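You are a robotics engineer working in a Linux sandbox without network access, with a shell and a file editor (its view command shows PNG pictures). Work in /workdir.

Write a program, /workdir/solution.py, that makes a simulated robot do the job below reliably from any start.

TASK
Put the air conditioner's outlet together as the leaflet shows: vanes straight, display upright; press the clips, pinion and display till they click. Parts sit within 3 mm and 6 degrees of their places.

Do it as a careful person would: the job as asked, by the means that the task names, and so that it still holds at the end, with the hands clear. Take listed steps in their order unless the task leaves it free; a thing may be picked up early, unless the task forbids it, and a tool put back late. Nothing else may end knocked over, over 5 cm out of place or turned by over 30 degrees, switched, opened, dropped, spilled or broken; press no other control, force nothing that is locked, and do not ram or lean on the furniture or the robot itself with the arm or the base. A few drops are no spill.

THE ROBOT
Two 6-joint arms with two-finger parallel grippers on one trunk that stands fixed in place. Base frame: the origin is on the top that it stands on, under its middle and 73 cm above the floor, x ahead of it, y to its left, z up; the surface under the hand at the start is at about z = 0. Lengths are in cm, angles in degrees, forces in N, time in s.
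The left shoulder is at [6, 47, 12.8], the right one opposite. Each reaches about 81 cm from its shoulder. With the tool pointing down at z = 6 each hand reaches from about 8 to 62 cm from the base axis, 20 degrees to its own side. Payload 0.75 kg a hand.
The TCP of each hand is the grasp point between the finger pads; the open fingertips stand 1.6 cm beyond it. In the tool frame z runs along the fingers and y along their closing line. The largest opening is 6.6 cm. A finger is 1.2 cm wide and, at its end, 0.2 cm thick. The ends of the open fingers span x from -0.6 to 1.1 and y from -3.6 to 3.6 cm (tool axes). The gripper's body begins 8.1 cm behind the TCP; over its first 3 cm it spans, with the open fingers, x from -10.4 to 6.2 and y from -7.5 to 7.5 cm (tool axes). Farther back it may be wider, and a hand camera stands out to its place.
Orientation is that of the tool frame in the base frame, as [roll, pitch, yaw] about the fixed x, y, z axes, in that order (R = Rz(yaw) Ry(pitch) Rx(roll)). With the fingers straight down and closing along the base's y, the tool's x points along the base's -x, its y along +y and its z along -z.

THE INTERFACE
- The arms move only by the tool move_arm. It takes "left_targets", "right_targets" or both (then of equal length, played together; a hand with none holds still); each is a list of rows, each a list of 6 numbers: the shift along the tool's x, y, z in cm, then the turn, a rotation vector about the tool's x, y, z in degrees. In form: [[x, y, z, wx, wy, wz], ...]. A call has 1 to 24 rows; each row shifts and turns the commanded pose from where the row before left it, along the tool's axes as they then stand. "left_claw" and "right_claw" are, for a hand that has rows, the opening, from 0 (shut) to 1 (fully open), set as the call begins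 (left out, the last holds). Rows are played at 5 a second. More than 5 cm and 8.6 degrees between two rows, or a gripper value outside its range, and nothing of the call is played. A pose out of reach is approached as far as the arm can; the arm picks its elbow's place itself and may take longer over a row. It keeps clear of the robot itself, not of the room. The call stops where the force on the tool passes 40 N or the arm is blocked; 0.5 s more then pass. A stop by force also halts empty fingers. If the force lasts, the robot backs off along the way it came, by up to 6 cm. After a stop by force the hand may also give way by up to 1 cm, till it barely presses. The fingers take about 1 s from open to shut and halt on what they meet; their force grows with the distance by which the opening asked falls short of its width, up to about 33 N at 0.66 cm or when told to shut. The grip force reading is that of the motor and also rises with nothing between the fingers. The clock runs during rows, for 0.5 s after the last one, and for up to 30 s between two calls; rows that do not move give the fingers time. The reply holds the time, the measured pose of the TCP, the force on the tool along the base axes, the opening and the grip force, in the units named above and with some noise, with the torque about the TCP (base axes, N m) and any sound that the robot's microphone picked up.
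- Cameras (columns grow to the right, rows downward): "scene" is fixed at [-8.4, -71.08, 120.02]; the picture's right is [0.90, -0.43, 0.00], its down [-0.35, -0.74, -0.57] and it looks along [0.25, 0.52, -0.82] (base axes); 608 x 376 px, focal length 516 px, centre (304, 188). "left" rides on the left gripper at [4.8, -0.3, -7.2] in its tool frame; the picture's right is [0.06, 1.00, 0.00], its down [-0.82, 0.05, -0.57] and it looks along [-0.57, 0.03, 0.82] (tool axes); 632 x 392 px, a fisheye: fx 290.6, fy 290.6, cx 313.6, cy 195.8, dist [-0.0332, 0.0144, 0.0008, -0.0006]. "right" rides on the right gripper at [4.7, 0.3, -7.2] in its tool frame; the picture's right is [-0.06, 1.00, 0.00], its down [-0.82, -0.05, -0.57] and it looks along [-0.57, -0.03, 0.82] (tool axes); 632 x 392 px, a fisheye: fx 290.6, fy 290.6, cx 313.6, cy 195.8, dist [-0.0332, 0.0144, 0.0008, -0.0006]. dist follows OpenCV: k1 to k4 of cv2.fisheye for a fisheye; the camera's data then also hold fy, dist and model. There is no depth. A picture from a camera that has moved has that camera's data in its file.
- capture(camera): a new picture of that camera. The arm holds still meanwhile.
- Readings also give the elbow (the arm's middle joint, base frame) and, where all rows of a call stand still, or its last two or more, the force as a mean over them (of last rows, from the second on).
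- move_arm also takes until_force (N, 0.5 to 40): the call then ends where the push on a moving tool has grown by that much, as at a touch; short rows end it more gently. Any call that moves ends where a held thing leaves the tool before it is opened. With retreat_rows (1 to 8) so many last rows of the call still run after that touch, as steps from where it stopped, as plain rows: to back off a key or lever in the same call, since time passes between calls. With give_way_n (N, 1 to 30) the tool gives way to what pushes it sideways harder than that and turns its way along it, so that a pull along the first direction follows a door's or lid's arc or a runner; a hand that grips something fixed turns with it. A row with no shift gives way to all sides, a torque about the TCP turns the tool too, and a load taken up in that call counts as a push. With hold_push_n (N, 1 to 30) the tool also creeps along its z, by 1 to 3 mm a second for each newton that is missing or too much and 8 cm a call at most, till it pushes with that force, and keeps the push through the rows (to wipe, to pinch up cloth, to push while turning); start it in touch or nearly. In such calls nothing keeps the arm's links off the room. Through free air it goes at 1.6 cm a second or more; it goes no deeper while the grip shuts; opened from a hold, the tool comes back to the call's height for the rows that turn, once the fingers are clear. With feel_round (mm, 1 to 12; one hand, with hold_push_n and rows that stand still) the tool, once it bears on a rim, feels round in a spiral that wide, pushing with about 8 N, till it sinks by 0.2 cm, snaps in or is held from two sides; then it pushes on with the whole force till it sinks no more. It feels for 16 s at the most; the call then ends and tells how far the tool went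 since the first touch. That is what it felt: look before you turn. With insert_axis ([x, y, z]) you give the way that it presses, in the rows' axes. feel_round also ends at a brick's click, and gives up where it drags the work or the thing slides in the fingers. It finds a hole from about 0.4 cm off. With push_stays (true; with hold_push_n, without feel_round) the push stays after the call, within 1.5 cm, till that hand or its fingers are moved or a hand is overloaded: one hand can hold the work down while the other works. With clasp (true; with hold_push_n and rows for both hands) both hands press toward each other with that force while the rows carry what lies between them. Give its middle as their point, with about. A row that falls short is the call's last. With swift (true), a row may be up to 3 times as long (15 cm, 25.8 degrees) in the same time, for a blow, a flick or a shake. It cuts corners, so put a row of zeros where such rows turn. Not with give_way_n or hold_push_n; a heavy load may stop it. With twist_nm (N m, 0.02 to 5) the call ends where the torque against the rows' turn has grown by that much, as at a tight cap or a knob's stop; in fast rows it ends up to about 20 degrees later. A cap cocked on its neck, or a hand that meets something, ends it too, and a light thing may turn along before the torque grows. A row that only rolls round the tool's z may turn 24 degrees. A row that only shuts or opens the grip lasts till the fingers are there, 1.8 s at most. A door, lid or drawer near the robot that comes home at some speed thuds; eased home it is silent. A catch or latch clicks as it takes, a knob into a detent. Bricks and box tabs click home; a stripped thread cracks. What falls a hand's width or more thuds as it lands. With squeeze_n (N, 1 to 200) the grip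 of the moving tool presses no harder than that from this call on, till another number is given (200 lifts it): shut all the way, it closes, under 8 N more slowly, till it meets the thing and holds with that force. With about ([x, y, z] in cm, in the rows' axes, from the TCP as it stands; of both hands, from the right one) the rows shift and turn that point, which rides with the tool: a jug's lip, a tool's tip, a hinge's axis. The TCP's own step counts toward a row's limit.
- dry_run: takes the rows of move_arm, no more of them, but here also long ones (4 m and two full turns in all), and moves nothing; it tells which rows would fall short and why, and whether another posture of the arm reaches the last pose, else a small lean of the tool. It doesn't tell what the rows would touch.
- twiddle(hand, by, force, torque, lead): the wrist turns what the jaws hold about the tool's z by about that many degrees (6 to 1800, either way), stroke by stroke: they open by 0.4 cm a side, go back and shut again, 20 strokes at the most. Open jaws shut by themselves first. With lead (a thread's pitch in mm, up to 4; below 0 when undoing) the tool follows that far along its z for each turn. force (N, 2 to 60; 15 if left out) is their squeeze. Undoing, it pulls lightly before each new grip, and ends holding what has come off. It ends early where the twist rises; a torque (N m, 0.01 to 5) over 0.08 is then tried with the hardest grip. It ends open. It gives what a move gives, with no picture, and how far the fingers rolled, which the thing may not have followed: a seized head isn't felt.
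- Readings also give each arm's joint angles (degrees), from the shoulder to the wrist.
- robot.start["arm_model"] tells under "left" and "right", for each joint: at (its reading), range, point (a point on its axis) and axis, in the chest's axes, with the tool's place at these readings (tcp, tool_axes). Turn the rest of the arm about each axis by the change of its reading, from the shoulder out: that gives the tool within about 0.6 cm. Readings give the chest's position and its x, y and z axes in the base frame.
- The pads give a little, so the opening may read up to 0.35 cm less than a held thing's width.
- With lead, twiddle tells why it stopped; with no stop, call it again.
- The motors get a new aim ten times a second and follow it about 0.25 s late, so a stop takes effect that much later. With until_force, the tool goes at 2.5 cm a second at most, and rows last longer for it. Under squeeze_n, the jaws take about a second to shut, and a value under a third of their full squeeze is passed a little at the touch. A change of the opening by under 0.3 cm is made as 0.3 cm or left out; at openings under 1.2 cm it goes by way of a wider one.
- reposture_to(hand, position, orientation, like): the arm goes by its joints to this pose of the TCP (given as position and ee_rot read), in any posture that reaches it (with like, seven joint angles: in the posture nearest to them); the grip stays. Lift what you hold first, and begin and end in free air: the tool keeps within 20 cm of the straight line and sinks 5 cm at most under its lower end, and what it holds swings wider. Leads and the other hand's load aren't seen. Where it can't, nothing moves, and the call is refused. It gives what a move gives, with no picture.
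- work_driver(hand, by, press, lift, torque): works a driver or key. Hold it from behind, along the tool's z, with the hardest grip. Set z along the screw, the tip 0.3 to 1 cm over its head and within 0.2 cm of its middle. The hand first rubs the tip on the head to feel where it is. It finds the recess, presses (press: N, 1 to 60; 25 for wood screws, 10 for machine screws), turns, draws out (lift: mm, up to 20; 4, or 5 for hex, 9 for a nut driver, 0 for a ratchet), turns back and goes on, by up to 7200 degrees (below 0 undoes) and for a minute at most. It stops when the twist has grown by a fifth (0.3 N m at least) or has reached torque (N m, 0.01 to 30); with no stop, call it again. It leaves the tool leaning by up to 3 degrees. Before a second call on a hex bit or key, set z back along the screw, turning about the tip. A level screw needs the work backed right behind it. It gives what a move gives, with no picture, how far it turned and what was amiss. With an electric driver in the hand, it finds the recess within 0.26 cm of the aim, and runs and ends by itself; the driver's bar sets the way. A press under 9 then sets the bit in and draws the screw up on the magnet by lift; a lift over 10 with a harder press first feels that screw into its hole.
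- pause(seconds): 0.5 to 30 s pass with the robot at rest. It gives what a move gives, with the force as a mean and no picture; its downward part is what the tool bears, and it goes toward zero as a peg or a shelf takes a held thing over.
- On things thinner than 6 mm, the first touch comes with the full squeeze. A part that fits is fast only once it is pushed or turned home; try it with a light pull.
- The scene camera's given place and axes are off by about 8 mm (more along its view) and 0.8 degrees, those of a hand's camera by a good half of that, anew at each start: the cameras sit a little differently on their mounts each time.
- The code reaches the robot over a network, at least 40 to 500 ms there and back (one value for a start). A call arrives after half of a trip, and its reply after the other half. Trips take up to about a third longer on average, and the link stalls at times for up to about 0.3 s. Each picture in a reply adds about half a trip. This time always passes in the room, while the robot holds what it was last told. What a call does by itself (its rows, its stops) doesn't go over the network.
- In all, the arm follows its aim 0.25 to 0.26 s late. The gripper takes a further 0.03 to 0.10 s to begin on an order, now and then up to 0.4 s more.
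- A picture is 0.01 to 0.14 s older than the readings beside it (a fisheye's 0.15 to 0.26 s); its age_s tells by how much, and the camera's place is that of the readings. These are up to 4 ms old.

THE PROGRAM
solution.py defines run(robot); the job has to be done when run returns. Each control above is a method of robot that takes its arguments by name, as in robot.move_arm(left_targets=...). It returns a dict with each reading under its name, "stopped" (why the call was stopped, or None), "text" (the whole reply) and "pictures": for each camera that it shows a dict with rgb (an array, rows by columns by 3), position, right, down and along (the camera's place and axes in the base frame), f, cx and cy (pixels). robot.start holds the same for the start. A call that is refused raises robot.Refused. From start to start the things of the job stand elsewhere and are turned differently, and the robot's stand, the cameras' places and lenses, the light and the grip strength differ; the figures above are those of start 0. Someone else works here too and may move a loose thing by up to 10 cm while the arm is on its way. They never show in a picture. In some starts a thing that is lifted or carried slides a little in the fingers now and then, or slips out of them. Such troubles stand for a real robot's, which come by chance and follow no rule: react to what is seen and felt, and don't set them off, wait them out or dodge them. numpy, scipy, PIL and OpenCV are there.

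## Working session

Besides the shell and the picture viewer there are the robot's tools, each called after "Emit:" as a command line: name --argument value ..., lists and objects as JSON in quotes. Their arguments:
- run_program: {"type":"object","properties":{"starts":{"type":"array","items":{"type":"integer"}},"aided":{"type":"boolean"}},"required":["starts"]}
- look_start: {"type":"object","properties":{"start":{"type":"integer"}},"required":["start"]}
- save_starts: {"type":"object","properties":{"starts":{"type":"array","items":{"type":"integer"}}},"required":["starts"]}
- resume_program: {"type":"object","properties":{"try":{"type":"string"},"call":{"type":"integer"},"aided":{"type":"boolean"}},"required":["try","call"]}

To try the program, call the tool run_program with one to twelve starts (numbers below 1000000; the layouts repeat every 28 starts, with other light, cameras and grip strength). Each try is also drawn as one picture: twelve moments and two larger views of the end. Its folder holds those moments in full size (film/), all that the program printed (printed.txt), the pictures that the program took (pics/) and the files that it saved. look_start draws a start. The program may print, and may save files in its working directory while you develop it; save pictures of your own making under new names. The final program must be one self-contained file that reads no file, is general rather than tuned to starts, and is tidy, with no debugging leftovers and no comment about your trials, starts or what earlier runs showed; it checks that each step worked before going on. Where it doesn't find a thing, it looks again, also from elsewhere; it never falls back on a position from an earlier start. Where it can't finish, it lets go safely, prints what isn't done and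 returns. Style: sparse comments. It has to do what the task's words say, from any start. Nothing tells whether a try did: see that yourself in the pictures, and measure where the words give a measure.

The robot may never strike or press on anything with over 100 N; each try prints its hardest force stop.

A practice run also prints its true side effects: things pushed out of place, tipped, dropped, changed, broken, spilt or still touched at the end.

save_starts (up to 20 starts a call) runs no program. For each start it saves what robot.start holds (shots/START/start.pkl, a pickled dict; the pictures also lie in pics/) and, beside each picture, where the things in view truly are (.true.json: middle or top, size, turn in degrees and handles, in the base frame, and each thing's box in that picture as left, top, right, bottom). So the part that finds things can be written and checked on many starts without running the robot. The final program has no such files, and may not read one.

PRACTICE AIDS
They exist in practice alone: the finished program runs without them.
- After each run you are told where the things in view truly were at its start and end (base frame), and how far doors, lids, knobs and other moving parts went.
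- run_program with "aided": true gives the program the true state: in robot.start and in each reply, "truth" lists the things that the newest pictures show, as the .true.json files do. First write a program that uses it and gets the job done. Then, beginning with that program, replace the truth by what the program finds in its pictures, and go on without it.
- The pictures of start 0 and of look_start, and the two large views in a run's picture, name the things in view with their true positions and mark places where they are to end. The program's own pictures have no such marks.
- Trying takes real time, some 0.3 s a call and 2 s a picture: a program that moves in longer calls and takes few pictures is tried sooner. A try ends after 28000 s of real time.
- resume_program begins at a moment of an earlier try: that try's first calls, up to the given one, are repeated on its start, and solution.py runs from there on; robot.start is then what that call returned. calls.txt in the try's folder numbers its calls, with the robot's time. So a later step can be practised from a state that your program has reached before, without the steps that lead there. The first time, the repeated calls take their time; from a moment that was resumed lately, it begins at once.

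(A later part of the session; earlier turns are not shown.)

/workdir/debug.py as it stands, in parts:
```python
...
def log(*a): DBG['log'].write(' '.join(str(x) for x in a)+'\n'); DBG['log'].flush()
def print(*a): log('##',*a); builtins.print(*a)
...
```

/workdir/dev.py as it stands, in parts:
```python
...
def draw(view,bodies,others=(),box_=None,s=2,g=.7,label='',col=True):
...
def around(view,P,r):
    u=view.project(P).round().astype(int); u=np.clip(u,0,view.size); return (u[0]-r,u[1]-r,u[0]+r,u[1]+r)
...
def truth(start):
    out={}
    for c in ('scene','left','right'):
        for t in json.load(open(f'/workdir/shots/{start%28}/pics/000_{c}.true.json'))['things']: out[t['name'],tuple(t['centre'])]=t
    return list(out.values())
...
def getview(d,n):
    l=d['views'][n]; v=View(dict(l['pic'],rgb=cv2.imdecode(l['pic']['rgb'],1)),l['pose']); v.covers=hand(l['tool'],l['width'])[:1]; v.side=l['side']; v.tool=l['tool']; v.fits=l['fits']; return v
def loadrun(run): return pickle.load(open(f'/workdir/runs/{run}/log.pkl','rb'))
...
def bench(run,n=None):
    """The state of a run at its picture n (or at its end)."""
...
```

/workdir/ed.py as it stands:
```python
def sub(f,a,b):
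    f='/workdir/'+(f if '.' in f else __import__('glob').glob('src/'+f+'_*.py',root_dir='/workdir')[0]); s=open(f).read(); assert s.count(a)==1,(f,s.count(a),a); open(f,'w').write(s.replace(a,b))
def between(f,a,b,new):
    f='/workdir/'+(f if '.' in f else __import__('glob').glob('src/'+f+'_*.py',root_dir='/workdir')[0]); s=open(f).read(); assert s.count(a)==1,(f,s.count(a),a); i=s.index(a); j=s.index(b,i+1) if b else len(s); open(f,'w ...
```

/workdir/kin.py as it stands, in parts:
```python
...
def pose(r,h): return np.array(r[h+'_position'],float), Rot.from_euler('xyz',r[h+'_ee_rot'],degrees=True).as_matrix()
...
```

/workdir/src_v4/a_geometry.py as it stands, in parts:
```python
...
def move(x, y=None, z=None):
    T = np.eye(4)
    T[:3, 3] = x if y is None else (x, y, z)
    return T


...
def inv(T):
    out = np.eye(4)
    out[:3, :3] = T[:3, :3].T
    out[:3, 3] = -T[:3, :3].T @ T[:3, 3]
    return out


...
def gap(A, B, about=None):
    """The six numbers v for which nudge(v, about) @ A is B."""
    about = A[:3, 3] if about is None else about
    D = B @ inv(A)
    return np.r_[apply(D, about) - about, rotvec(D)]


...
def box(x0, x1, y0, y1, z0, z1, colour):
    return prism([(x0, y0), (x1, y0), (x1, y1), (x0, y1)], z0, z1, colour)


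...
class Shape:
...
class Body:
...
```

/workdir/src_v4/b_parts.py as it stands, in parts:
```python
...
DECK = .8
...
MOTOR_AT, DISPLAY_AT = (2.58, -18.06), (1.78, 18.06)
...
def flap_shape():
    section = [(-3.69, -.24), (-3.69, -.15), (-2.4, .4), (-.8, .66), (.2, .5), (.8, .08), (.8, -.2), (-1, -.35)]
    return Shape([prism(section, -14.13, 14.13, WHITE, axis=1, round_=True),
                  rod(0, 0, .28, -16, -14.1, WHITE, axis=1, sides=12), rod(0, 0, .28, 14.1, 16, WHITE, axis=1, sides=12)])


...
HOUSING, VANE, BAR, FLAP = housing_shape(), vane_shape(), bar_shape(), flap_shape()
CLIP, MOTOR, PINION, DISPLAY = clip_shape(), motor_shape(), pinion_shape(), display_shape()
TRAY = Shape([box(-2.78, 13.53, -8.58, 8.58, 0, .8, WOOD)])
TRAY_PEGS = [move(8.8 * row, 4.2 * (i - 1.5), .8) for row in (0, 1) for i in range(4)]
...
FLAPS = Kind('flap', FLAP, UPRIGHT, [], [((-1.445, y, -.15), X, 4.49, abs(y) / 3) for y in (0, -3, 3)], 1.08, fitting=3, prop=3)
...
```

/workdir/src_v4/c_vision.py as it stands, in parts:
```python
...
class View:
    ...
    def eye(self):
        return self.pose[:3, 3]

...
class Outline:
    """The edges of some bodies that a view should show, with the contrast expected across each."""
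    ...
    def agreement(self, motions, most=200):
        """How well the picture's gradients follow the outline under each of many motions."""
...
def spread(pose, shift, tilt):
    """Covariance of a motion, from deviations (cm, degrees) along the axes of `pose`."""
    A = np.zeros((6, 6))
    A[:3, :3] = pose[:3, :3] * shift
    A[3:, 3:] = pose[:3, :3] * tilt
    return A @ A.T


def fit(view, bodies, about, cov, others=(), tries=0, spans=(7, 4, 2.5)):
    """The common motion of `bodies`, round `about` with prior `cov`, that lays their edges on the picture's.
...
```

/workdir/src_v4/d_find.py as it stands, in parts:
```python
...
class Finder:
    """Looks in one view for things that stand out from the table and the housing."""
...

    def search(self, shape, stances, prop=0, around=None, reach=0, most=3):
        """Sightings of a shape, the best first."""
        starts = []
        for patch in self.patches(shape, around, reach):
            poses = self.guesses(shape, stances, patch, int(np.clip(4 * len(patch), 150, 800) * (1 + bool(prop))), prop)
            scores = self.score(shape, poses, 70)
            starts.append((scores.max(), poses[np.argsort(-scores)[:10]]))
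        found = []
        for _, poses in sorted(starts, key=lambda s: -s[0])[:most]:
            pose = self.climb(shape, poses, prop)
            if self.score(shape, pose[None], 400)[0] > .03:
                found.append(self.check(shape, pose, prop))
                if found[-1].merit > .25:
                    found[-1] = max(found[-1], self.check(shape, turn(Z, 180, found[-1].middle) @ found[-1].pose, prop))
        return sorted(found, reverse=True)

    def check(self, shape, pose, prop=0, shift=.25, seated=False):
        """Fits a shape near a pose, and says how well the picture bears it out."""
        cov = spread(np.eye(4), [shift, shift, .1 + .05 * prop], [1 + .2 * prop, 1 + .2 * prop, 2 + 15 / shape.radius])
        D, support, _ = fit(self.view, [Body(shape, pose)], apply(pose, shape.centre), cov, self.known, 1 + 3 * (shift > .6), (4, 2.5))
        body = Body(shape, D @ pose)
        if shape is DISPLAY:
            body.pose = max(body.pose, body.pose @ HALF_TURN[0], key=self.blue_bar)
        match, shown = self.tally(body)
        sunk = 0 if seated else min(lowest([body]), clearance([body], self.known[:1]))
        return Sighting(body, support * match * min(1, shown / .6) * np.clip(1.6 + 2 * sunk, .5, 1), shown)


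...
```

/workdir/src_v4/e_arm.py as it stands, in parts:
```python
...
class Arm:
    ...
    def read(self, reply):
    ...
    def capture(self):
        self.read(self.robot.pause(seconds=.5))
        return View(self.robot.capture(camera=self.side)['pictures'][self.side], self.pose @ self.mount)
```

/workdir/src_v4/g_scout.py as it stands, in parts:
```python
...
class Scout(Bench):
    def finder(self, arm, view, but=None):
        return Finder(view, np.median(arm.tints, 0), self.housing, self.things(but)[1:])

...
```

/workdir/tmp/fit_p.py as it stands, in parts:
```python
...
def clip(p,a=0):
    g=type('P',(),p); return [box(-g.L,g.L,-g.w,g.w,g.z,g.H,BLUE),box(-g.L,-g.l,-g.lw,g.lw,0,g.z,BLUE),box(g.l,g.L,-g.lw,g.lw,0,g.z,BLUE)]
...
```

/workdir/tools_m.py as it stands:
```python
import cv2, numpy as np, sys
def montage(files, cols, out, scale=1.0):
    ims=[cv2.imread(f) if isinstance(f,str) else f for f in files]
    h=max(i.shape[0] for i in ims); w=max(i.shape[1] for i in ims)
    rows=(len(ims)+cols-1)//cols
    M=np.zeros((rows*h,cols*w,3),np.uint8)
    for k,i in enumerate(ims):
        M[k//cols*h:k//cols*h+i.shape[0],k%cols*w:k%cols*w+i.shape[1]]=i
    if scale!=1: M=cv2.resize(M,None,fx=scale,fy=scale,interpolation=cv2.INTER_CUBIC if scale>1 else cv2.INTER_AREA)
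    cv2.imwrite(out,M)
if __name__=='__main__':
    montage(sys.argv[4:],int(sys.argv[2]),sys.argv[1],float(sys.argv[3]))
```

```bash
cd /workdir && export OMP_NUM_THREADS=1 OPENBLAS_NUM_THREADS=1 && python3 - <<'E'
from ed import *
sub('b',"""TRAY = Shape([box(-2.78""","""FLAP_ENDS = flap_shape()
FLAP_ENDS.outer &= abs(FLAP_ENDS.points[:, 1]) > 14.05
TRAY = Shape([box(-2.78""")
sub('d',"""        body = Body(shape, D @ pose)
        if shape is DISPLAY:
""","""        body = Body(shape, D @ pose)
        if shape is FLAP:
            ends, body.pose = self.flap_ends(body.pose)
            support *= np.clip(ends / .7, .4, 1)
        if shape is DISPLAY:
""")
sub('d',"""    def search(self, shape""","""    def flap_ends(self, pose):
        \"\"\"Slides a flap along its length to where its ends show best. Returns their support and its pose.\"\"\"
        steps, found = np.arange(-1, 1, .07), [(0, 0)]
        for anchor in range(-6, 7, 2):
            lines = Outline(self.view, [Body(FLAP_ENDS, pose @ move(anchor * Y))], self.known)
            if len(lines) > 20:
                scores = lines.agreement(np.array([move(y * pose[:3, 1]) for y in steps]))
                found.append((scores.max() - .01 * abs(anchor), anchor + steps[scores.argmax()]))
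        slid = pose @ move(max(found)[1] * Y)
        D = fit(self.view, [Body(FLAP, slid)], slid[:3, 3], spread(slid, .1, .5), self.known, spans=(4, 2.5))[0]
        lines = Outline(self.view, [Body(FLAP_ENDS, D @ slid)], self.known)
        support = lines.support() * min(len(lines) / 40, 1)
        return support, D @ slid if support > .4 else pose

    def search(self, shape""")
E
cat > tmp/fl.py <<'E'
import sys
exec(open('/workdir/dev.py').read())
st=int(sys.argv[1]); run='026_start%d'%st
b,d=bench(run,1)
import re
L=open(f'runs/{run}/log.txt').read().split('\n')
first=next(i for i,l in enumerate(L) if l.startswith('PLAN'))
nf=int(re.findall(r'\[(\d+) ',' '.join(L[:first]))[-1])
pl=next(i for i,l in enumerate(L) if l.startswith('PLAN flap'))
nc=int(re.findall(r'\[(\d+) [lr]',' '.join(L[pl:]))[0])
t=[t for t in truth(st) if 'flap' in t['name'] and 'rest' not in t['name']]
print(st,[(x['name'],x['centre'],x.get('turn')) for x in t][:1],nf,nc)
b.fixtures=b.fixtures[:3]; b.leaflet.pose=move(100,0,0)
E0={}
def fe(self,pose,f=Finder.flap_ends):
    r=f(self,pose); E0[r[1].tobytes()]=r[0]; return r
Finder.flap_ends=fe
ref=d['views'][nc]['parts'][10]
for n in range(28,nf+1):
    v=getview(d,n); f=b.finder(getattr(b,v.side),v)
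    for s in f.search(FLAP,FLAPS.usual,FLAPS.prop,most=2):
        if s.merit>.25: print('  ',n,'merit %.2f ends %.2f shown %.2f'%(s.merit,E0[s.pose.tobytes()],s.shown),gap(np.eye(4),inv(ref)@s.pose))
v=getview(d,nc); f=b.finder(getattr(b,v.side),v)
for y in (0,-3,1.5,4):
    s=f.check(FLAP,ref@move(0,y,0),3,.3); print('   confirm',y,'merit %.2f ends %.2f shown %.2f'%(s.merit,E0[s.pose.tobytes()],s.shown),gap(np.eye(4),inv(ref)@s.pose))
E
nproc; for s in 60 28 39 44; do python3 tmp/fl.py $s > tmp/fl_$s.txt 2>&1 & done; wait; cat tmp/fl_{60,28,39,44}.txt
```

```text
1
Traceback (most recent call last):
  File "/workdir/tmp/fl.py", line 4, in <module>
    b,d=bench(run,1)
        ~~~~~^^^^^^^
  File "<string>", line 137, in bench
IndexError: list index out of range
Traceback (most recent call last):
  File "/workdir/tmp/fl.py", line 4, in <module>
    b,d=bench(run,1)
        ~~~~~^^^^^^^
  File "<string>", line 137, in bench
IndexError: list index out of range
Traceback (most recent call last):
  File "/workdir/tmp/fl.py", line 4, in <module>
    b,d=bench(run,1)
        ~~~~~^^^^^^^
  File "<string>", line 137, in bench
IndexError: list index out of range
Traceback (most recent call last):
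  File "/workdir/tmp/fl.py", line 4, in <module>
    b,d=bench(run,1)
        ~~~~~^^^^^^^
  File "<string>", line 137, in bench
IndexError: list index out of range
```

```bash
cd /workdir && export OMP_NUM_THREADS=1 OPENBLAS_NUM_THREADS=1 && sed -i 's/b,d=bench(run,1)/b,d=bench(run,27)/' tmp/fl.py && time (for s in 60 28 39 44; do python3 tmp/fl.py $s 2>&1 ; done)
```

```text
60 [('louvre flap', [35.1, 6.7, 1.6], None)] 57 126
   28 merit 0.36 ends 0.61 shown 0.95 [-11.84 -57.53   2.04  -5.71  -9.48  84.72]
   29 merit 0.90 ends 0.86 shown 1.00 [-0.31  3.14  0.24 -0.36 -0.13 -0.37]
   32 merit 0.38 ends 0.21 shown 0.67 [ 0.07 12.33 -0.03 -1.9  -2.47 -1.5 ]
   33 merit 0.27 ends 0.28 shown 0.72 [-16.62 -57.31  -1.14  -1.07   0.95  83.28]
   35 merit 0.55 ends 0.52 shown 1.00 [-0.    4.3   0.25  4.34 -3.89 -0.36]
   37 merit 0.75 ends 0.64 shown 1.00 [ 0.15  3.59 -0.35 -0.83 -3.83 -0.32]
   38 merit 0.42 ends 0.41 shown 0.73 [ -2.57   1.32   1.46  -6.15   4.77 -10.67]
   40 merit 0.38 ends 0.48 shown 1.00 [  0.68 -59.27  -0.41  -4.59  -1.95  83.98]
   42 merit 0.98 ends 0.93 shown 0.80 [ 0.09  2.91 -0.25  0.41  1.33  0.4 ]
   46 merit 0.85 ends 0.88 shown 0.56 [-0.09  4.08  0.01  1.78 -1.54  1.99]
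   46 merit 0.31 ends 0.35 shown 0.94 [  0.05 -61.42  -0.82   9.14   6.13 -95.74]
   50 merit 0.40 ends 0.02 shown 0.74 [ 0.86 -0.71 -0.68  0.52 -1.41  0.58]
   52 merit 0.76 ends 0.72 shown 1.00 [-0.26  3.6   0.59 -1.11  2.13 -0.39]
   53 merit 0.38 ends 0.12 shown 0.72 [  -1.79    2.06   -0.91   10.9     0.66 -178.84]
   53 merit 0.36 ends 0.12 shown 0.76 [-2.31  2.25  1.62  6.56  3.84  8.96]
   55 merit 0.37 ends 0.12 shown 0.79 [ 0.65  4.58 -0.4   1.26 -0.72  2.  ]
   56 merit 0.92 ends 0.82 shown 0.76 [-0.01  3.4  -0.02 -0.32  0.31  0.3 ]
   confirm 0 merit 0.48 ends 0.97 shown 0.49 [ 0.01  3.56 -0.01 -0.03  0.05 -0.04]
   confirm -3 merit 0.45 ends 0.97 shown 0.48 [-0.    3.5   0.02  0.25 -0.39 -0.01]
   confirm 1.5 merit 0.69 ends 0.98 shown 0.46 [-0.01  3.04  0.09  1.82 -0.51  0.2 ]
   confirm 4 merit 0.79 ends 0.97 shown 0.49 [ 0.01  3.59 -0.02 -0.1   0.1  -0.05]
28 [('louvre flap', [41.8, 5.3, 1.6], None)] 56 117
   29 merit 0.69 ends 0.61 shown 1.00 [ 0.06 -1.2  -0.28 -3.7   0.46 -3.4 ]
   32 merit 0.90 ends 0.98 shown 0.76 [ 0.01 -0.02 -0.04 -0.6  -1.75 -0.83]
   33 merit 0.44 ends 0.51 shown 0.72 [ -4.58 -63.79   1.86  10.63  -6.94 -78.48]
   33 merit 0.34 ends 0.42 shown 0.72 [ -4.29 -64.41  -0.26   3.63   1.6  -82.16]
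   35 merit 0.46 ends 0.54 shown 1.00 [ 11.54 -62.43  -0.01  11.79   7.05 -81.16]
   36 merit 0.95 ends 0.91 shown 1.00 [-0.19  0.16  0.29  0.69  0.03  0.36]
   39 merit 0.93 ends 0.85 shown 1.00 [-0.06 -0.2   0.05 -0.19 -0.87 -0.11]
   41 merit 0.32 ends 0.38 shown 0.73 [ -6.61 -64.42   0.36   8.02  -2.92 -80.49]
   44 merit 0.25 ends 0.18 shown 0.69 [ 26.63 -59.94   0.86   3.26  -2.77 -81.07]
   48 merit 0.64 ends 0.53 shown 0.80 [  -2.26    5.12   -0.64   -1.17    1.92 -179.36]
   50 merit 0.90 ends 0.83 shown 0.92 [-0.14 -0.21  0.14  0.27 -2.78  0.17]
   52 merit 0.89 ends 0.76 shown 0.73 [-2.19 -0.96  1.34  0.56  0.52  1.12]
   52 merit 0.30 ends 0.52 shown 0.94 [  0.36  -2.01  -0.32  -7.58  -0.56 -11.04]
   54 merit 0.60 ends 0.76 shown 0.44 [-0.03  0.12  0.27 -0.41  0.78  0.31]
   56 merit 0.45 ends 0.45 shown 0.90 [-1.88  0.62  1.57  8.6  -2.38  9.74]
   confirm 0 merit 0.89 ends 0.93 shown 0.56 [ 0.    0.   -0.02 -0.09 -0.13 -0.01]
   confirm -3 merit 0.59 ends 0.93 shown 0.56 [ 0.   -0.   -0.02 -0.09 -0.05 -0.01]
   confirm 1.5 merit 0.89 ends 0.94 shown 0.56 [ 0.    0.4  -0.02 -0.93  0.28 -0.12]
   confirm 4 merit 0.58 ends 0.94 shown 0.56 [ 0.    0.07 -0.02 -0.2  -0.01 -0.02]
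39 [('louvre flap', [40.2, 1.4, 1.6], None)] 56 121
   31 merit 0.62 ends 0.72 shown 0.95 [-0.33 -2.29  1.7  -2.73  0.95 -0.7 ]
   32 merit 0.97 ends 0.98 shown 0.67 [ 0.07 -0.11 -0.41 -1.86  0.02 -1.47]
   34 merit 0.60 ends 0.58 shown 1.00 [-0.49 -0.12  0.23 -2.53  2.59 -2.03]
   41 merit 0.97 ends 1.00 shown 0.95 [-0.19 -0.11  0.01  0.7   0.32  0.49]
   43 merit 0.85 ends 0.68 shown 0.94 [-0.12  0.21  0.36 -0.33  1.82  0.02]
   51 merit 0.68 ends 0.50 shown 0.93 [ 0.28 -0.16 -0.42 -1.55 -1.04 -1.66]
   51 merit 0.28 ends 0.25 shown 0.89 [ -2.97  -3.57   1.94 -11.1    1.48 -14.46]
   53 merit 0.30 ends 0.55 shown 1.00 [ -2.62   1.64  -0.62  -9.87   8.66 174.21]
   54 merit 0.62 ends 0.67 shown 0.52 [-1.09 -1.3   0.26 -4.08  2.85 -5.98]
   confirm 0 merit 0.74 ends 0.94 shown 0.46 [ 0.01  0.02 -0.01 -0.05  0.52  0.  ]
   confirm -3 merit 0.48 ends 0.94 shown 0.46 [ 0.   -0.01 -0.    0.    0.05  0.  ]
   confirm 1.5 merit 0.73 ends 0.91 shown 0.46 [ 0.01  0.42 -0.02 -0.78  0.59 -0.09]
   confirm 4 merit 0.46 ends 0.94 shown 0.46 [ 0.    0.04 -0.   -0.07  0.03 -0.  ]
44 [('louvre flap', [40.3, -10.6, 1.6], None)] 54 133
   29 merit 0.58 ends 0.92 shown 0.58 [-0.12  0.86  0.14 -1.92 -3.48 -2.7 ]
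   31 merit 0.94 ends 0.90 shown 0.86 [ 0.07 -0.06 -0.23  1.84 -4.23  0.59]
   38 merit 0.98 ends 0.98 shown 1.00 [-0.15  0.    0.11 -1.2   0.41 -1.05]
   38 merit 0.57 ends 0.98 shown 1.00 [-0.09 -0.18 -0.    0.72  0.52  0.16]
   44 merit 0.87 ends 0.86 shown 0.57 [-0.07 -0.18  0.12  1.06 -0.24  0.07]
   45 merit 0.92 ends 0.84 shown 1.00 [ 0.1  -0.03 -0.18  1.06 -1.95  0.59]
   52 merit 0.25 ends 0.67 shown 0.28 [-4.12 -1.97  0.66 -2.08  1.97  7.21]
   53 merit 0.98 ends 0.98 shown 0.74 [-0.02  0.02 -0.04 -0.88 -1.13 -1.24]
   53 merit 0.98 ends 0.97 shown 0.76 [ 0.45  0.32 -0.53 -0.1  -3.59 -0.56]
   confirm 0 merit 0.94 ends 0.91 shown 0.59 [ 0.   -0.09 -0.03  0.39 -0.38  0.06]
   confirm -3 merit 0.63 ends 0.91 shown 0.59 [ 0.01 -0.16 -0.04  0.53 -0.08  0.06]
   confirm 1.5 merit 0.95 ends 0.93 shown 0.59 [ 0.    0.3  -0.03 -0.45 -0.41  0.01]
   confirm 4 merit 0.59 ends 0.91 shown 0.59 [ 0.01 -0.11 -0.04  0.44 -0.06  0.06]
real	0m25.741s
user	0m25.424s
sys	0m0.675s
```

```bash
cd /workdir && cat > tmp/hops.py <<'E'
import sys,glob,re,collections
st=collections.defaultdict(list)
for f in sorted(sum([glob.glob('runs/%s*/log.txt'%a) for a in sys.argv[1:]],[])):
    cur=None; ins=False
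    for l in open(f):
        if l.startswith('PLAN'): cur=re.sub(r'\d|left |right ','',l[5:l.index(' t')]).strip()+('' if 'SEAT' in l else '*'); ins=False
        if '> insert' in l: ins=True; n=0
        if ins and 'step 0.15 push 5' in l: n+=1
        if ins and '> let_go' in l: st[cur].append(n); ins=False
        if ins and l.startswith('##'): st[cur].append(-n); ins=False; print(f,cur,l.strip(),n)
for k,v in st.items(): print(k,sorted(collections.Counter(v).items()))
E
python3 tmp/hops.py 021 023 025 026
```

```text
runs/021_start21/log.txt display ## the display would not go in 0
runs/021_start9/log.txt display ## the display would not go in 0
runs/021_start9/log.txt display ## the display would not go in 0
runs/021_start9/log.txt display ## the display would not go in 0
runs/023_start28/log.txt vane* ## the vane would not go in 8
runs/026_start55/log.txt pinion ## the pinion would not go in 8
runs/026_start60/log.txt flap ## the flap would not go in 8
runs/026_start60/log.txt flap ## the flap would not go in 8
runs/026_start60/log.txt flap ## the flap would not go in 8
vane [(0, 24), (1, 106), (2, 6)]
vane* [(-8, 1), (0, 5), (1, 27), (2, 1), (7, 1)]
link bar [(0, 6), (1, 27)]
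flap [(-8, 3), (0, 4), (1, 12)]
clip [(0, 6), (1, 23)]
motor [(0, 3), (1, 11)]
pinion [(-8, 1), (0, 3), (1, 7), (2, 1), (3, 1), (5, 2)]
display [(0, 6), (1, 10), (2, 1)]
```

```bash
cd /workdir && awk '/PLAN pinion/{p=1} p' runs/026_start55/log.txt | grep -v "fingers [0-9]\|> rise" | awk '/> insert/{c++} c>=1' | cut -c1-130 | head -75
```

```text
   > insert
[157 r c1283 H 0.81 d[0.02 0.43 0.1 ]]
     grip 0.70 of 0.65 [ 0.   -0.    0.   -0.01 -0.05  0.  ] w 2.06
      steer step 0.3 push None from [1.1 1.5 7.2 0.1 0.2 0.1]
        cmd  -0.8  -1.0  -3.0 | off   0.4  -0.5   3.4    0.1   0.2  -0.0 | F   1.1   1.1   4.7 b 4.1 push -0.2
        cmd  -0.3   0.3  -3.0 | off   0.3  -1.5   1.2    0.0  -0.1  -0.2 | F   1.8  -0.1   5.1 b 4.5 push 0.3
        cmd  -0.2   1.1  -1.7 | off  -0.6  -1.3  -1.2    0.0  -0.1  -0.2 | F   1.7  -0.4   4.9 b 4.3 push 0.0
[158 r c1289 H 0.69 d[-0.18  0.03 -0.22]]
     grip 0.44 of 0.55 0.57 [ 0.   -0.    0.   -0.   -0.03  0.  ] w 2.06
      steer step 0.15 push None from [-0.7 -1.1  5.1  0.  -0.1 -0.2]
        cmd   0.5   0.8  -1.5 | off  -0.1  -0.5   3.9    0.1  -0.1  -0.2 | F   1.9  -0.3   4.8 b 4.2 push -0.0
        cmd   0.0   0.3  -1.5 | off  -1.0  -0.1   0.9   -0.3   0.2  -0.0 | F  -2.6  -0.7   2.6 b 1.9 push -2.3
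        cmd   0.7   0.1  -1.4 | off  -0.4   0.1  -1.5   -0.2  -0.1   0.2 | F   2.6  -0.2   3.7 b 3.5 push -0.7
      steer step 0.15 push 5 from [-0.4  0.1  4.5 -0.2 -0.1  0.2]
        cmd   0.3  -0.1  -1.5 | off  -0.6   0.7   4.2   -0.2  -0.0   0.2 | F  -4.3  -0.3   1.0 b 0.9 push -3.3
        cmd   0.4  -0.5  -1.5 | off  -0.1   1.2   3.6   -0.1   0.0   0.2 | F  -1.2  -0.3   7.0 b 5.9 push 1.7
        cmd   0.1  -0.9  -1.5 | off   0.3   1.4   3.6    0.1  -0.0   0.3 | F  -1.1   0.4   9.3 b 8.2 push 4.0
        cmd  -0.2  -1.0  -1.5 | off   0.7   1.1   3.7    0.1  -0.1   0.3 | F  -4.3   0.4   9.6 b 8.6 push 4.4
        cmd  -0.5  -0.8  -1.5 | off   0.8   1.2   3.6    0.2  -0.1   0.3 | F  -1.4   0.7  13.8 b 12.7 push 8.5
        cmd   0.0   0.0   4.2 | off   0.7   1.1   3.6    0.2  -0.1   0.2 | F  -2.9   0.5   5.6 b 5.9 push 1.7
        cmd   0.0   0.0   1.5 | off   0.6   1.2   3.7    0.2  -0.0   0.2 | F  -2.7   0.8   3.1 b 3.6 push -0.6
      steer step 0.3 push None from [0.3 0.6 6.6 0.2 0.1 0.5]
        cmd  -0.2  -0.4  -3.0 | off   0.1   0.7   7.4    0.2   0.1   0.1 | F  -0.9  -0.4  -4.2 b -4.2 push -8.4
        cmd  -0.1  -0.5  -3.0 | off   2.5  -0.7   7.6    0.4  -0.6  -0.1 | F   1.9  -0.1   0.4 b -0.2 push -4.5
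        cmd  -1.8   0.5  -3.0 | off   2.8  -0.0   7.1    0.6  -0.6  -0.1 | F   1.6  -0.5   2.0 b 2.9 push -1.3
        cmd  -2.0   0.0  -3.0 | off   2.0  -0.0   5.5    0.4  -0.4  -0.1 | F   1.1  -0.4   4.0 b 4.3 push 0.1
        cmd  -1.4   0.0  -3.0 | off  -0.4  -0.0   1.9    0.1  -0.1  -0.2 | F   1.0   0.0   4.8 b 4.1 push -0.1
        cmd   0.3   0.0  -2.4 | off  -0.9  -0.0  -1.3   -0.1   0.1   0.1 | F  -0.6   0.0   2.9 b 2.5 push -1.7
[159 r c1308 H 0.75 d[-0.07 -0.08 -0.28]]
     grip 0.54 of 0.60 0.64 [ 0.   -0.    0.   -0.   -0.06 -0.  ] w 2.06
      steer step 0.15 push None from [-1.  -0.1  4.9 -0.1  0.1  0.1]
        cmd   0.7   0.0  -1.5 | off  -0.9   0.1   3.2   -0.2   0.2   0.2 | F  -2.9   0.2   3.1 b 1.6 push -2.5
        cmd   0.6  -0.1  -1.5 | off  -1.0  -0.1   1.6   -0.3   0.3   0.1 | F  -5.6  -0.3   2.5 b 0.6 push -3.6
        cmd   0.7   0.1  -1.5 | off   2.7   0.1   0.3    0.3  -0.2   0.1 | F   2.5  -0.1   3.1 b 2.6 push -1.6
      steer step 0.15 push 5 from [ 2.7  0.1  6.3  0.3 -0.2  0.1]
        cmd  -1.9  -0.1  -1.5 | off   0.8   0.0   5.2    0.1  -0.0  -0.1 | F   3.9   0.2   2.9 b 3.1 push -1.1
        cmd  -0.5  -0.0  -1.5 | off   0.6   0.1   4.9    0.1  -0.0  -0.1 | F  -1.2   0.2   3.5 b 2.9 push -1.3
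        cmd  -0.4  -0.1  -1.5 | off  -0.2   0.1   3.8    0.1   0.0  -0.2 | F   2.8   0.3   4.2 b 3.9 push -0.2
        cmd   0.1  -0.0  -1.5 | off  -0.1   0.1   3.5    0.1  -0.0  -0.1 | F   4.0   0.2   7.9 b 7.9 push 3.7
        cmd   0.1  -0.1  -1.5 | off  -0.0   0.0   3.6   -0.1  -0.3   0.2 | F  -2.8   0.3   7.9 b 7.5 push 3.3
        cmd   0.0  -0.0  -1.5 | off   0.1   0.0   3.6   -0.0  -0.3   0.2 | F  -0.8  -0.0  13.4 b 12.6 push 8.4
        cmd   0.0   0.0   4.2 | off  -0.2   0.2   3.7   -0.1  -0.2   0.2 | F  -6.9   0.2   4.7 b 4.4 push 0.2
      steer step 0.3 push None from [-0.5  1.8  6.  -0.4  0.1  0.5]
        cmd   0.4  -1.3  -3.0 | off   2.4   0.9   7.7    0.4  -0.3   0.1 | F   9.9   0.7  -1.9 b -1.2 push -5.4
        cmd  -1.7  -0.6  -3.0 | off   1.7  -0.0   5.2    0.5  -0.5   0.1 | F  11.1   0.7  -0.6 b 0.3 push -3.9
        cmd  -1.2   0.0  -3.0 | off   0.7   0.2   5.1    0.4  -0.3  -0.2 | F   1.6   0.4  -0.3 b 0.8 push -3.3
        cmd  -0.5  -0.1  -3.0 | off   0.8   0.2   4.6    0.4  -0.4  -0.2 | F   2.2   0.3   3.2 b 2.8 push -1.3
        cmd  -0.6  -0.1  -3.0 | off  -0.2   0.1   1.7    0.1  -0.0  -0.1 | F  -1.3  -0.2   2.7 b 2.4 push -1.8
        cmd   0.1  -0.0  -2.2 | off   0.4  -0.1  -0.3   -0.0  -0.0  -0.1 | F   0.2   0.1   4.4 b 3.5 push -0.7
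[160 r c1327 H 0.72 d[-0.13 -0.15 -0.11]]
     grip 0.40 of 0.52 0.52 [ 0.   -0.    0.   -0.   -0.03  0.  ] w 2.06
      steer step 0.15 push None from [ 0.2 -0.1  6.1  0.   0.  -0.1]
        cmd  -0.2   0.1  -1.5 | off   0.6   0.1   4.8    0.1  -0.0  -0.1 | F  -0.7   0.3   4.4 b 3.4 push -0.7
        cmd  -0.4  -0.1  -1.5 | off   0.9   0.0   4.5    0.1  -0.1   0.4 | F   1.9   0.2   5.0 b 4.6 push 0.4
        cmd  -0.7  -0.0  -1.5 | off   1.2  -0.1   3.2    0.2  -0.1   0.3 | F   1.6   0.4   4.6 b 4.1 push -0.0
        cmd  -0.8   0.1  -1.5 | off  -0.3  -0.2   0.4   -0.1   0.1   0.0 | F  -1.1  -0.0   2.6 b 3.1 push -1.1
      steer step 0.15 push 5 from [-0.3 -0.2  6.4 -0.1  0.1  0. ]
        cmd   0.2   0.1  -1.5 | off  -0.6  -0.2   5.5   -0.2   0.2  -0.1 | F   0.3  -0.0   4.0 b 3.5 push -0.6
        cmd   0.4   0.1  -1.5 | off  -0.1  -0.3   3.5    0.1  -0.2  -0.2 | F   3.3  -0.5   6.7 b 6.5 push 2.4
        cmd   0.1   0.2  -1.5 | off   0.2  -0.3   3.5    0.2  -0.3  -0.3 | F   4.4  -0.2  11.0 b 12.5 push 8.4
        cmd   0.0   0.0   4.2 | off  -2.0  -0.4   3.6   -0.3   0.1  -0.3 | F  -4.3  -0.3   0.5 b 0.5 push -3.6
      steer step 0.3 push None from [-5.6 -0.2  6.7 -0.3  0.3 -0.3]
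        cmd   3.9   0.1  -3.0 | off  -1.6  -0.2   9.7    0.2  -0.2  -0.3 | F  -7.6  -0.4  -0.9 b -2.8 push -6.9
        cmd   1.1   0.1  -3.0 | off   1.0   0.1   8.2    0.3  -0.4  -0.2 | F  -9.4  -0.5   0.1 b -1.6 push -5.8
        cmd  -0.7  -0.1  -3.0 | off   2.9  -0.0   7.2    0.6  -0.6  -0.1 | F  -4.5  -0.2   2.6 b 1.0 push -3.1
        cmd  -2.0   0.0  -3.0 | off   1.8  -0.1   3.4    0.1  -0.2  -0.0 | F  -4.9   0.3   1.0 b 0.9 push -3.3
        cmd  -1.2   0.1  -3.0 | off   2.1  -0.1   3.1    0.2  -0.2   0.1 | F   1.4   0.5   4.3 b 3.6 push -0.5
        cmd  -1.5   0.1  -3.0 | off   1.1   0.2  -0.1    0.2  -0.2   0.2 | F   1.7   0.3   4.6 b 4.0 push -0.1
[161 r c1344 H 0.81 d[-0.06 -0.26 -0.4 ]]
     grip 0.56 of 0.58 0.71 [ 0.   -0.    0.   -0.   -0.05  0.  ] w 2.06
      steer step 0.15 push None from [ 0.9  0.1  6.   0.2 -0.2  0.2]
        cmd  -0.6  -0.1  -1.5 | off   0.8  -0.0   4.2    0.2  -0.3   0.1 | F   1.6   0.3   4.6 b 4.1 push -0.1
        cmd  -0.5   0.0  -1.5 | off  -0.7   1.3   1.9   -0.0   0.4   0.2 | F  -5.0   0.2   1.1 b 0.8 push -3.3
        cmd   0.5  -0.9  -1.5 | off  -0.5   0.2   1.1   -0.2   0.3  -0.1 | F  -0.7   0.2   3.7 b 2.8 push -1.3
        cmd   0.4  -0.2  -1.5 | off  -0.0   0.3  -0.1   -0.1   0.2  -0.1 | F  -0.6   0.3   4.3 b 3.4 push -0.7
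```

```bash
cd /workdir && export OMP_NUM_THREADS=1 OPENBLAS_NUM_THREADS=1 && awk '/PLAN motor/{p=1} p' runs/026_start55/log.txt | grep -v "  cmd\|steer\|fingers [0-9]\|> rise" | cut -c1-150 | head -70; cat > tmp/s.py <<'E'
exec(open('/workdir/dev.py').read())
run='026_start55'; d=loadrun(run); ims=[]
for n in (157,158,160,162,166,168):
    v=getview(d,n); f=[f for f in v.fits if f[0]=='PINION'][0]
    b=[Body(PINION,v.pose@f[1]),Body(MOTOR,d['H']@move(*MOTOR_AT,DECK))]
    ims.append(draw(v,b,v.covers+[Body(HOUSING,d['H'])],around(v,b[0].middle-.8*Z,70),s=3.2,g=.9,label=n))
montage(ims,3,'tmp/m.png')
E
python3 tmp/s.py
```

```text
PLAN motor t2049 c1215 right from [ 37.  -37.2   1.4] lean (0, 0) w 2.80 -> [ 30.9 -20.1   0.8] lean (0, 0) slop 0 up 0 SEAT
[150 r c1218]
     check MOTOR 0.70 sup 0.85 shown 1.00 [-0.13 -0.48 -0.02  0.14 -0.31  0.38] [ 36.87 -37.67   1.42]
[151 r c1237 H 0.77 d[ 0.04 -0.41  0.25]]
     grip 0.73 of 0.73 [ 0.01 -0.01 -0.04  0.62  0.38  0.57] w 2.65
   > insert
[152 r c1240 H 0.81 d[-0.35 -0.45 -0.29]]
     grip 0.58 of 0.62 0.64 [ 0.    0.    0.   -0.03 -0.06  0.02] w 2.65
[153 r c1246 H 0.82 d[-0.21 -0.12 -1.03]]
     grip 0.44 of 0.43 0.47 [ 0.    0.   -0.01  0.02 -0.32  0.04] w 2.65
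   > let_go
[154 r c1263 H 0.87 d[0.22 0.22 0.46]]
     check MOTOR 0.58 sup 0.68 shown 1.00 [ 0.05  0.02 -0.1  -0.02  0.52 -0.3 ] [ 30.53 -20.09   2.2 ]
ERROR motor [ 0.05 -0.01 -0.05 -0.01  0.54 -0.56]
PLAN pinion t2120 c1263 right from [ 31.4 -44.1   0.8] lean (0, 0) w 2.16 -> [ 30.9 -20.1   2.9] lean (0, 0) slop 0 up 0 SEAT
[155 r c1266]
     check PINION 0.92 sup 0.98 shown 1.00 [ 0.   -0.08  0.    0.02 -0.   -0.07] [ 31.45 -44.16   0.84]
[156 r c1280]
     grip 0.67 of 0.67 [ 0.01 -0.01 -0.   -0.15 -0.2   0.01] w 2.06
   > insert
[157 r c1283 H 0.81 d[0.02 0.43 0.1 ]]
     grip 0.70 of 0.65 [ 0.   -0.    0.   -0.01 -0.05  0.  ] w 2.06
[158 r c1289 H 0.69 d[-0.18  0.03 -0.22]]
     grip 0.44 of 0.55 0.57 [ 0.   -0.    0.   -0.   -0.03  0.  ] w 2.06
[159 r c1308 H 0.75 d[-0.07 -0.08 -0.28]]
     grip 0.54 of 0.60 0.64 [ 0.   -0.    0.   -0.   -0.06 -0.  ] w 2.06
[160 r c1327 H 0.72 d[-0.13 -0.15 -0.11]]
     grip 0.40 of 0.52 0.52 [ 0.   -0.    0.   -0.   -0.03  0.  ] w 2.06
[161 r c1344 H 0.81 d[-0.06 -0.26 -0.4 ]]
     grip 0.56 of 0.58 0.71 [ 0.   -0.    0.   -0.   -0.05  0.  ] w 2.06
[162 r c1360 H 0.73 d[-0.14  0.03 -0.07]]
     grip 0.61 of 0.63 [ 0.    0.    0.    0.   -0.05 -0.  ] w 2.06
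[163 r c1380 H 0.71 d[-0.08 -0.07 -0.17]]
     grip 0.46 of 0.55 0.58 [-0.  0. -0.  0. -0.  0.] w 2.06
[164 r c1396 H 0.82 d[-0.1  -0.18 -0.23]]
     grip 0.58 of 0.57 [-0.   -0.   -0.   -0.   -0.01 -0.  ] w 2.06
[165 r c1415 H 0.73 d[-0.05  0.   -0.09]]
     grip 0.48 of 0.53 0.53 [-0.    0.   -0.    0.    0.01 -0.  ] w 2.06
## the pinion would not go in
   > take_stock
[166 r c1427 H 0.84 d[-0.09 -0.27 -0.09]]
     grip 0.67 of 0.67 [ 0.01 -0.01 -0.   -0.13 -0.11  0.01] w 2.06
PLAN pinion t2346 c1427 right from [ 37.6 -28.7   6.2] lean (0, 0) w 2.16 -> [ 30.9 -20.1   2.9] lean (0, 0) slop 0 up 0 SEAT
   > insert
[167 r c1430 H 0.75 d[ 0.05 -0.06  0.55]]
     grip 0.67 of 0.68 [-0.   -0.   -0.   -0.01  0.02  0.  ] w 2.06
[168 r c1435 H 0.69 d[-0.12 -0.06 -0.23]]
     grip 0.70 of 0.67 [-0.   -0.   -0.   -0.01  0.03  0.  ] w 2.06
   > press
   REPLY right None ['heard: snap']
   > let_go
PLAN display t2385 c1454 right from [ 47.  -43.3   1.1] lean (0, 0) w 3.20 -> [12. -0.  0.] lean (0, 0) slop 0 up 0 
[169 r c1457]
     check DISPLAY 0.80 sup 0.96 shown 1.00 [-0.02 -0.3   0.16 -0.09  0.56  0.74] [ 47.02 -43.6    1.27]
[170 r c1474]
     grip 0.98 of 0.98 [ 0.01 -0.01  0.01  0.08  0.1   0.17] w 3.09
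   > set_down
[171 r c1478]
     grip 0.97 of 0.97 [-0.    0.    0.    0.01 -0.03 -0.04] w 3.09
   > let_go
[172 r c1493 H 0.88 d[-0.28  0.53  0.6 ]]
     check DISPLAY 0.79 sup 0.91 shown 1.00 [ 0.03  0.22 -0.03 -0.92  0.07 -0.03] [12.03  0.22  1.08]
PLAN display t2453 c1493 left from [12.   0.2  1.1] lean (1, 0) w 3.20 -> [30.  16.   0.8] lean (0, 0) slop 0 up 0 SEAT
[173 l c1498]
     check DISPLAY 0.77 sup 0.92 shown 1.00 [ 0.04 -0.06  0.09  1.08 -0.06  0.17] [12.06  0.16  1.17]
[174 l c1513]
     grip 0.94 of 0.94 [ 0.    0.    0.01  0.28  0.1  -0.09] w 3.09
   > insert
[175 l c1517 H 0.68 d[-0.36  0.25 -0.43]]
     grip 0.99 of 0.99 [-0.01 -0.    0.02 -0.02  0.24 -0.05] w 3.09
```

View /workdir/tmp/m.png

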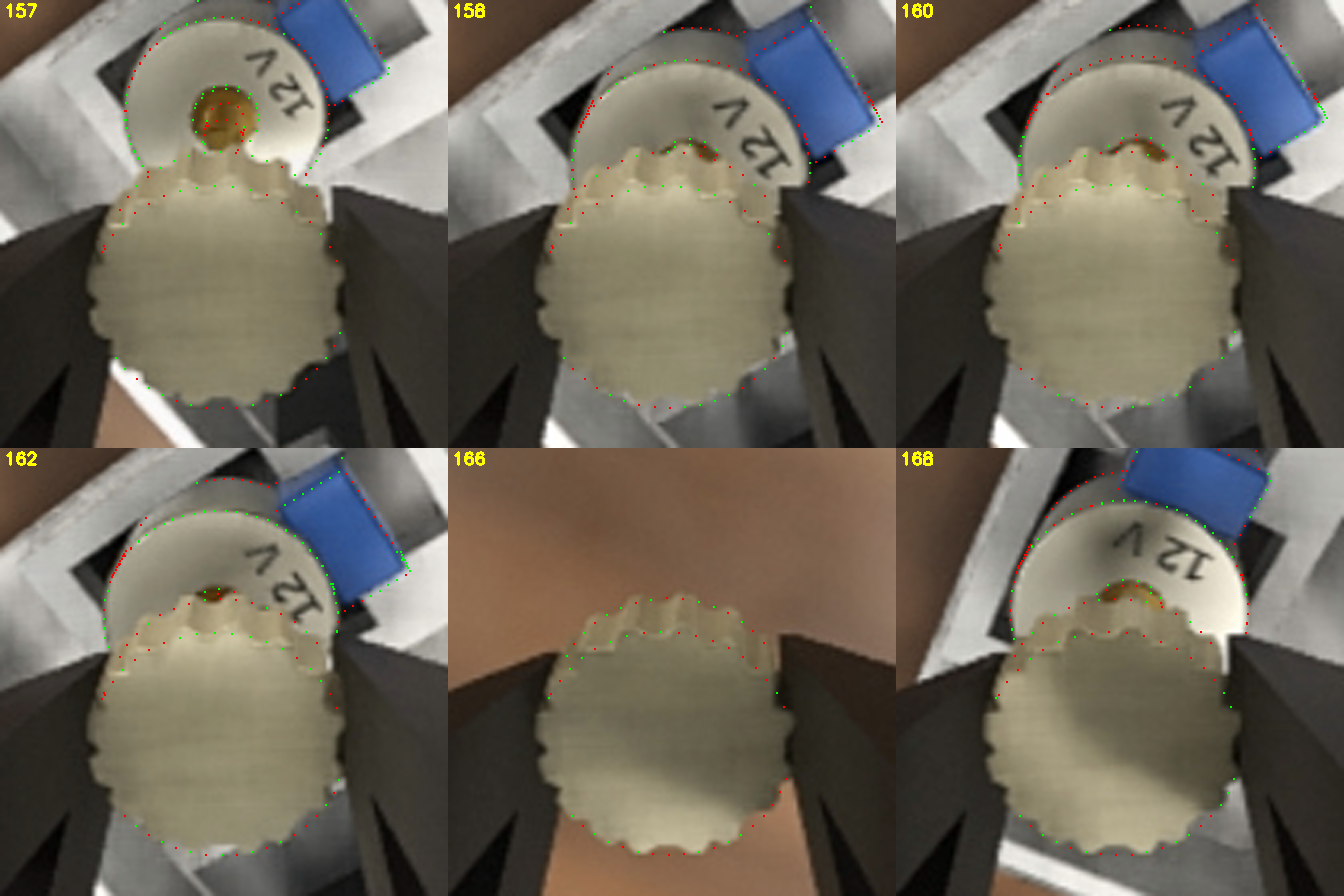

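```bash
cd /workdir && cat > tmp/pin.py <<'E'
import sys,glob,re
import numpy as np
for f in sorted(sum([glob.glob('runs/%s*/log.txt'%a) for a in sys.argv[1:]],[])):
    L=open(f).read().split('\n'); cur=''; out=[]
    for i,l in enumerate(L):
        if l.startswith('PLAN'): cur=l
        if l.startswith('ERROR motor'): em=l[12:]
        if '> insert' in l: k=0
        if 'PLAN pinion' in cur and 'step 0.15 push 5' in l:
            j=i+1; rows=[]
            while 'cmd' in L[j] or 'REPLY' in L[j]:
                if 'cmd' in L[j]:
                    x=[float(v) for v in re.findall(r'-?\d+\.\d',L[j])]
                    if x[2]<0: rows.append(x)
                j+=1
            rows=np.array(rows); a=np.radians(137.5*k); 
            c=rows[np.argmax(rows[:,5]<4.0)]
            out.append('%d:(%.1f %.1f)z%.1f p%.0f'%(k,c[3],c[4],rows[-1,5],rows[-1,-1])); k+=1
    if out: print(f[5:-8],em,' '.join(out))
E
python3 tmp/pin.py 021 023 025 026;  awk '/\[168 r/{p=1} p' runs/026_start55/log.txt | cut -c1-130 | head -24
```

```text
023_start29 [ 0.06  0.05 -0.08  0.08 -0.09 -0.19] 0:(0.2 -0.4)z0.2 p-1
023_start38 [-0.04  0.03 -0.06  0.02  0.13 -0.15] 0:(0.8 -0.1)z4.8 p5 1:(1.1 -0.8)z4.8 p6 2:(-0.2 -0.1)z4.8 p5 3:(0.8 0.7)z4.7 p7 4:(0.3 0.1)z-0.8 p-1
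026_start28 [-0.08 -0.01 -0.13  0.04 -0.12  0.06] 0:(0.8 -0.3)z4.4 p6 1:(-0.1 0.1)z-0.6 p-2
026_start35 [ 0.01  0.01 -0.07 -0.09  0.47 -0.86] 0:(-0.3 0.2)z-1.0 p-1
026_start39 [-0.04 -0.   -0.07 -0.29  0.54 -0.21] 0:(-1.1 -0.2)z-0.1 p-0
026_start41 [-0.03 -0.02  0.05 -0.31 -0.41 -0.  ] 0:(0.1 -0.8)z3.9 p5 1:(0.8 0.3)z3.8 p7 2:(-0.3 -0.4)z3.6 p10 3:(1.5 -0.3)z3.7 p6 4:(-0.5 -0.6)z-1.3 p0
026_start44 [ 0.06 -0.   -0.14  0.13 -0.14 -0.68] 0:(-0.6 0.6)z-0.5 p0
026_start55 [ 0.05 -0.01 -0.05 -0.01  0.54 -0.56] 0:(-0.1 1.2)z3.6 p8 1:(-0.2 0.1)z3.6 p8 2:(-0.1 -0.3)z3.5 p8 3:(0.3 -0.4)z3.5 p7 4:(-1.2 0.7)z3.5 p8 5:(-0.1 -0.2)z3.6 p6 6:(-0.9 -0.6)z3.5 p8 7:(0.5 0.4)z3.3 p7 0:(-0.1 0.0)z-0.1 p-1
026_start58 [ 0.05  0.03 -0.1  -0.13  0.02 -0.43] 0:(0.7 -0.4)z-0.2 p1
026_start59 [ 0.09  0.07 -0.14  0.03 -0.05  0.27] 0:(0.3 -1.0)z3.6 p6 1:(0.1 0.1)z3.7 p5 2:(-0.5 0.0)z0.2 p2
026_start61 [ 0.03  0.03 -0.12  0.09  0.02 -0.85] 0:(-0.8 -0.6)z0.1 p-1
[168 r c1435 H 0.69 d[-0.12 -0.06 -0.23]]
     grip 0.70 of 0.67 [-0.   -0.   -0.   -0.01  0.03  0.  ] w 2.06
      steer step 0.15 push None from [-0.   0.2  5.4  0.1 -0.1 -0. ]
        cmd   0.0  -0.1  -1.5 | off   0.4   0.6   5.1    0.2  -0.2   0.0 | F   2.5  -0.5   4.0 b 3.5 push -0.6
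        cmd  -0.3  -0.4  -1.5 | off  -0.5   0.6   2.3    0.0  -0.1  -0.0 | F   0.1  -0.0   3.8 b 4.6 push 0.5
        cmd   0.3  -0.5  -1.5 | off  -0.8   0.7  -0.1   -0.2   0.2  -0.0 | F  -6.9  -0.2  -0.1 b -0.8 push -4.9
      steer step 0.15 push 5 from [-0.8  0.7  5.9 -0.2  0.2 -0. ]
        cmd   0.5  -0.5  -1.5 | off  -0.8   0.8   4.7   -0.4   0.3  -0.0 | F  -6.4  -0.4   1.4 b -0.4 push -4.5
        cmd   0.6  -0.6  -1.5 | off   2.0   0.4   4.1    0.2  -0.3   0.4 | F   1.3   0.6   2.1 b 3.2 push -0.9
        cmd  -1.4  -0.3  -1.5 | off  -0.1   0.0   2.2    0.1  -0.1   0.3 | F   3.6   0.6   3.1 b 3.4 push -0.8
        cmd   0.1  -0.0  -1.5 | off  -0.1   0.3   1.5    0.1  -0.0   0.1 | F  -2.4   0.3   2.5 b 2.0 push -2.1
        cmd   0.1  -0.2  -1.5 | off  -0.3   0.0   0.6    0.0   0.0   0.0 | F  -0.3   0.1   4.2 b 3.3 push -0.8
        cmd   0.2  -0.0  -1.1 | off   0.1   0.1  -0.1    0.1   0.0   0.0 | F   0.4   0.3   4.1 b 3.3 push -0.9
      steer step 0.25 push 4 from [0.1 0.1 4.9 0.1 0.  0. ]
        cmd  -0.0  -0.0  -2.5 | off   0.7  -0.0   3.1    0.1  -0.1  -0.0 | F   1.5   0.7   4.7 b 4.2 push 0.1
        cmd  -0.2   0.0  -2.5 | off   1.4   0.0   1.0    0.2  -0.2   0.0 | F   3.6   0.5   8.9 b 8.8 push 4.7
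   > press
        cmd   0.0   0.0  -1.2 | off   1.5  -0.0   1.0    0.3  -0.2  -0.1 | F  -0.6   0.1  10.9 b 9.9 push 5.7
        cmd   0.0   0.0  -1.2 | off   1.6  -0.0   1.0    0.3  -0.2  -0.1 | F  -2.3   0.8  12.3 b 10.9 push 6.7
        cmd   0.0   0.0  -1.2 | off   1.8  -0.2   0.9    0.4  -0.3  -0.1 | F  -0.7   1.2  15.2 b 14.1 push 9.9
   REPLY right None ['heard: snap']
        cmd   0.0   0.0  -1.2 | off   1.3  -0.3   0.1    0.4  -0.3  -0.1 | F  -0.6   1.0  19.0 b 17.9 push 13.8
   > let_go
        cmd   0.0   0.0   6.3 | off   0.9  -0.3   0.1    0.3  -0.2  -0.1 | F  -1.8   0.7   2.8 b 3.5 push -0.6
```

```bash
cd /workdir && grep -l "feel_round" runs/*/solution.py src_v*/* | tr '\n' ' '; grep -h "feel_round" runs/*/solution.py | sort | uniq -c | cut -c1-200; grep -ih "felt\|spiral\|feel" runs/0[01]*/{printed,log}.txt 2>/dev/null | cut -c1-220 | head -12
```

```text
(no output)
```

```bash
cd /workdir && wc -l runs/026_start55/calls.txt && grep -n "capture" runs/026_start55/calls.txt | sed -n '159,161p' | cut -c1-150; n=$(grep -n "capture" runs/026_start55/calls.txt | sed -n '159p' | cut -d: -f1); sed -n "$n,+11p" runs/026_start55/calls.txt | cut -c1-170
```

```text
1719 runs/026_start55/calls.txt
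1443:1443 2161.3 s capture
1462:1462 2186.6 s capture
1481:1481 2211.8 s capture
1443 2161.3 s capture
1444 2162.9 s move_arm
1445 2164.3 s move_arm
1446 2165.7 s move_arm
1447 2167.0 s move_arm
1448 2168.4 s move_arm
1449 2169.7 s move_arm
1450 2171.1 s move_arm
1451 2172.4 s move_arm
1452 2173.8 s move_arm
1453 2175.2 s move_arm
1454 2176.9 s move_arm
```

```bash
cd /workdir && cat > solution.py <<'E'
def run(robot):
    S = [0.] * 6
    print(robot.start['right_position'], robot.start['right_ft_force'])
    r = robot.move_arm(right_targets=[S] * 3, hold_push_n=8, feel_round=2)
    print([l for l in r['text'].splitlines() if not l.startswith(('left', 'chest'))])
    robot.capture(camera='right')
E
```

```text
(no output)
```

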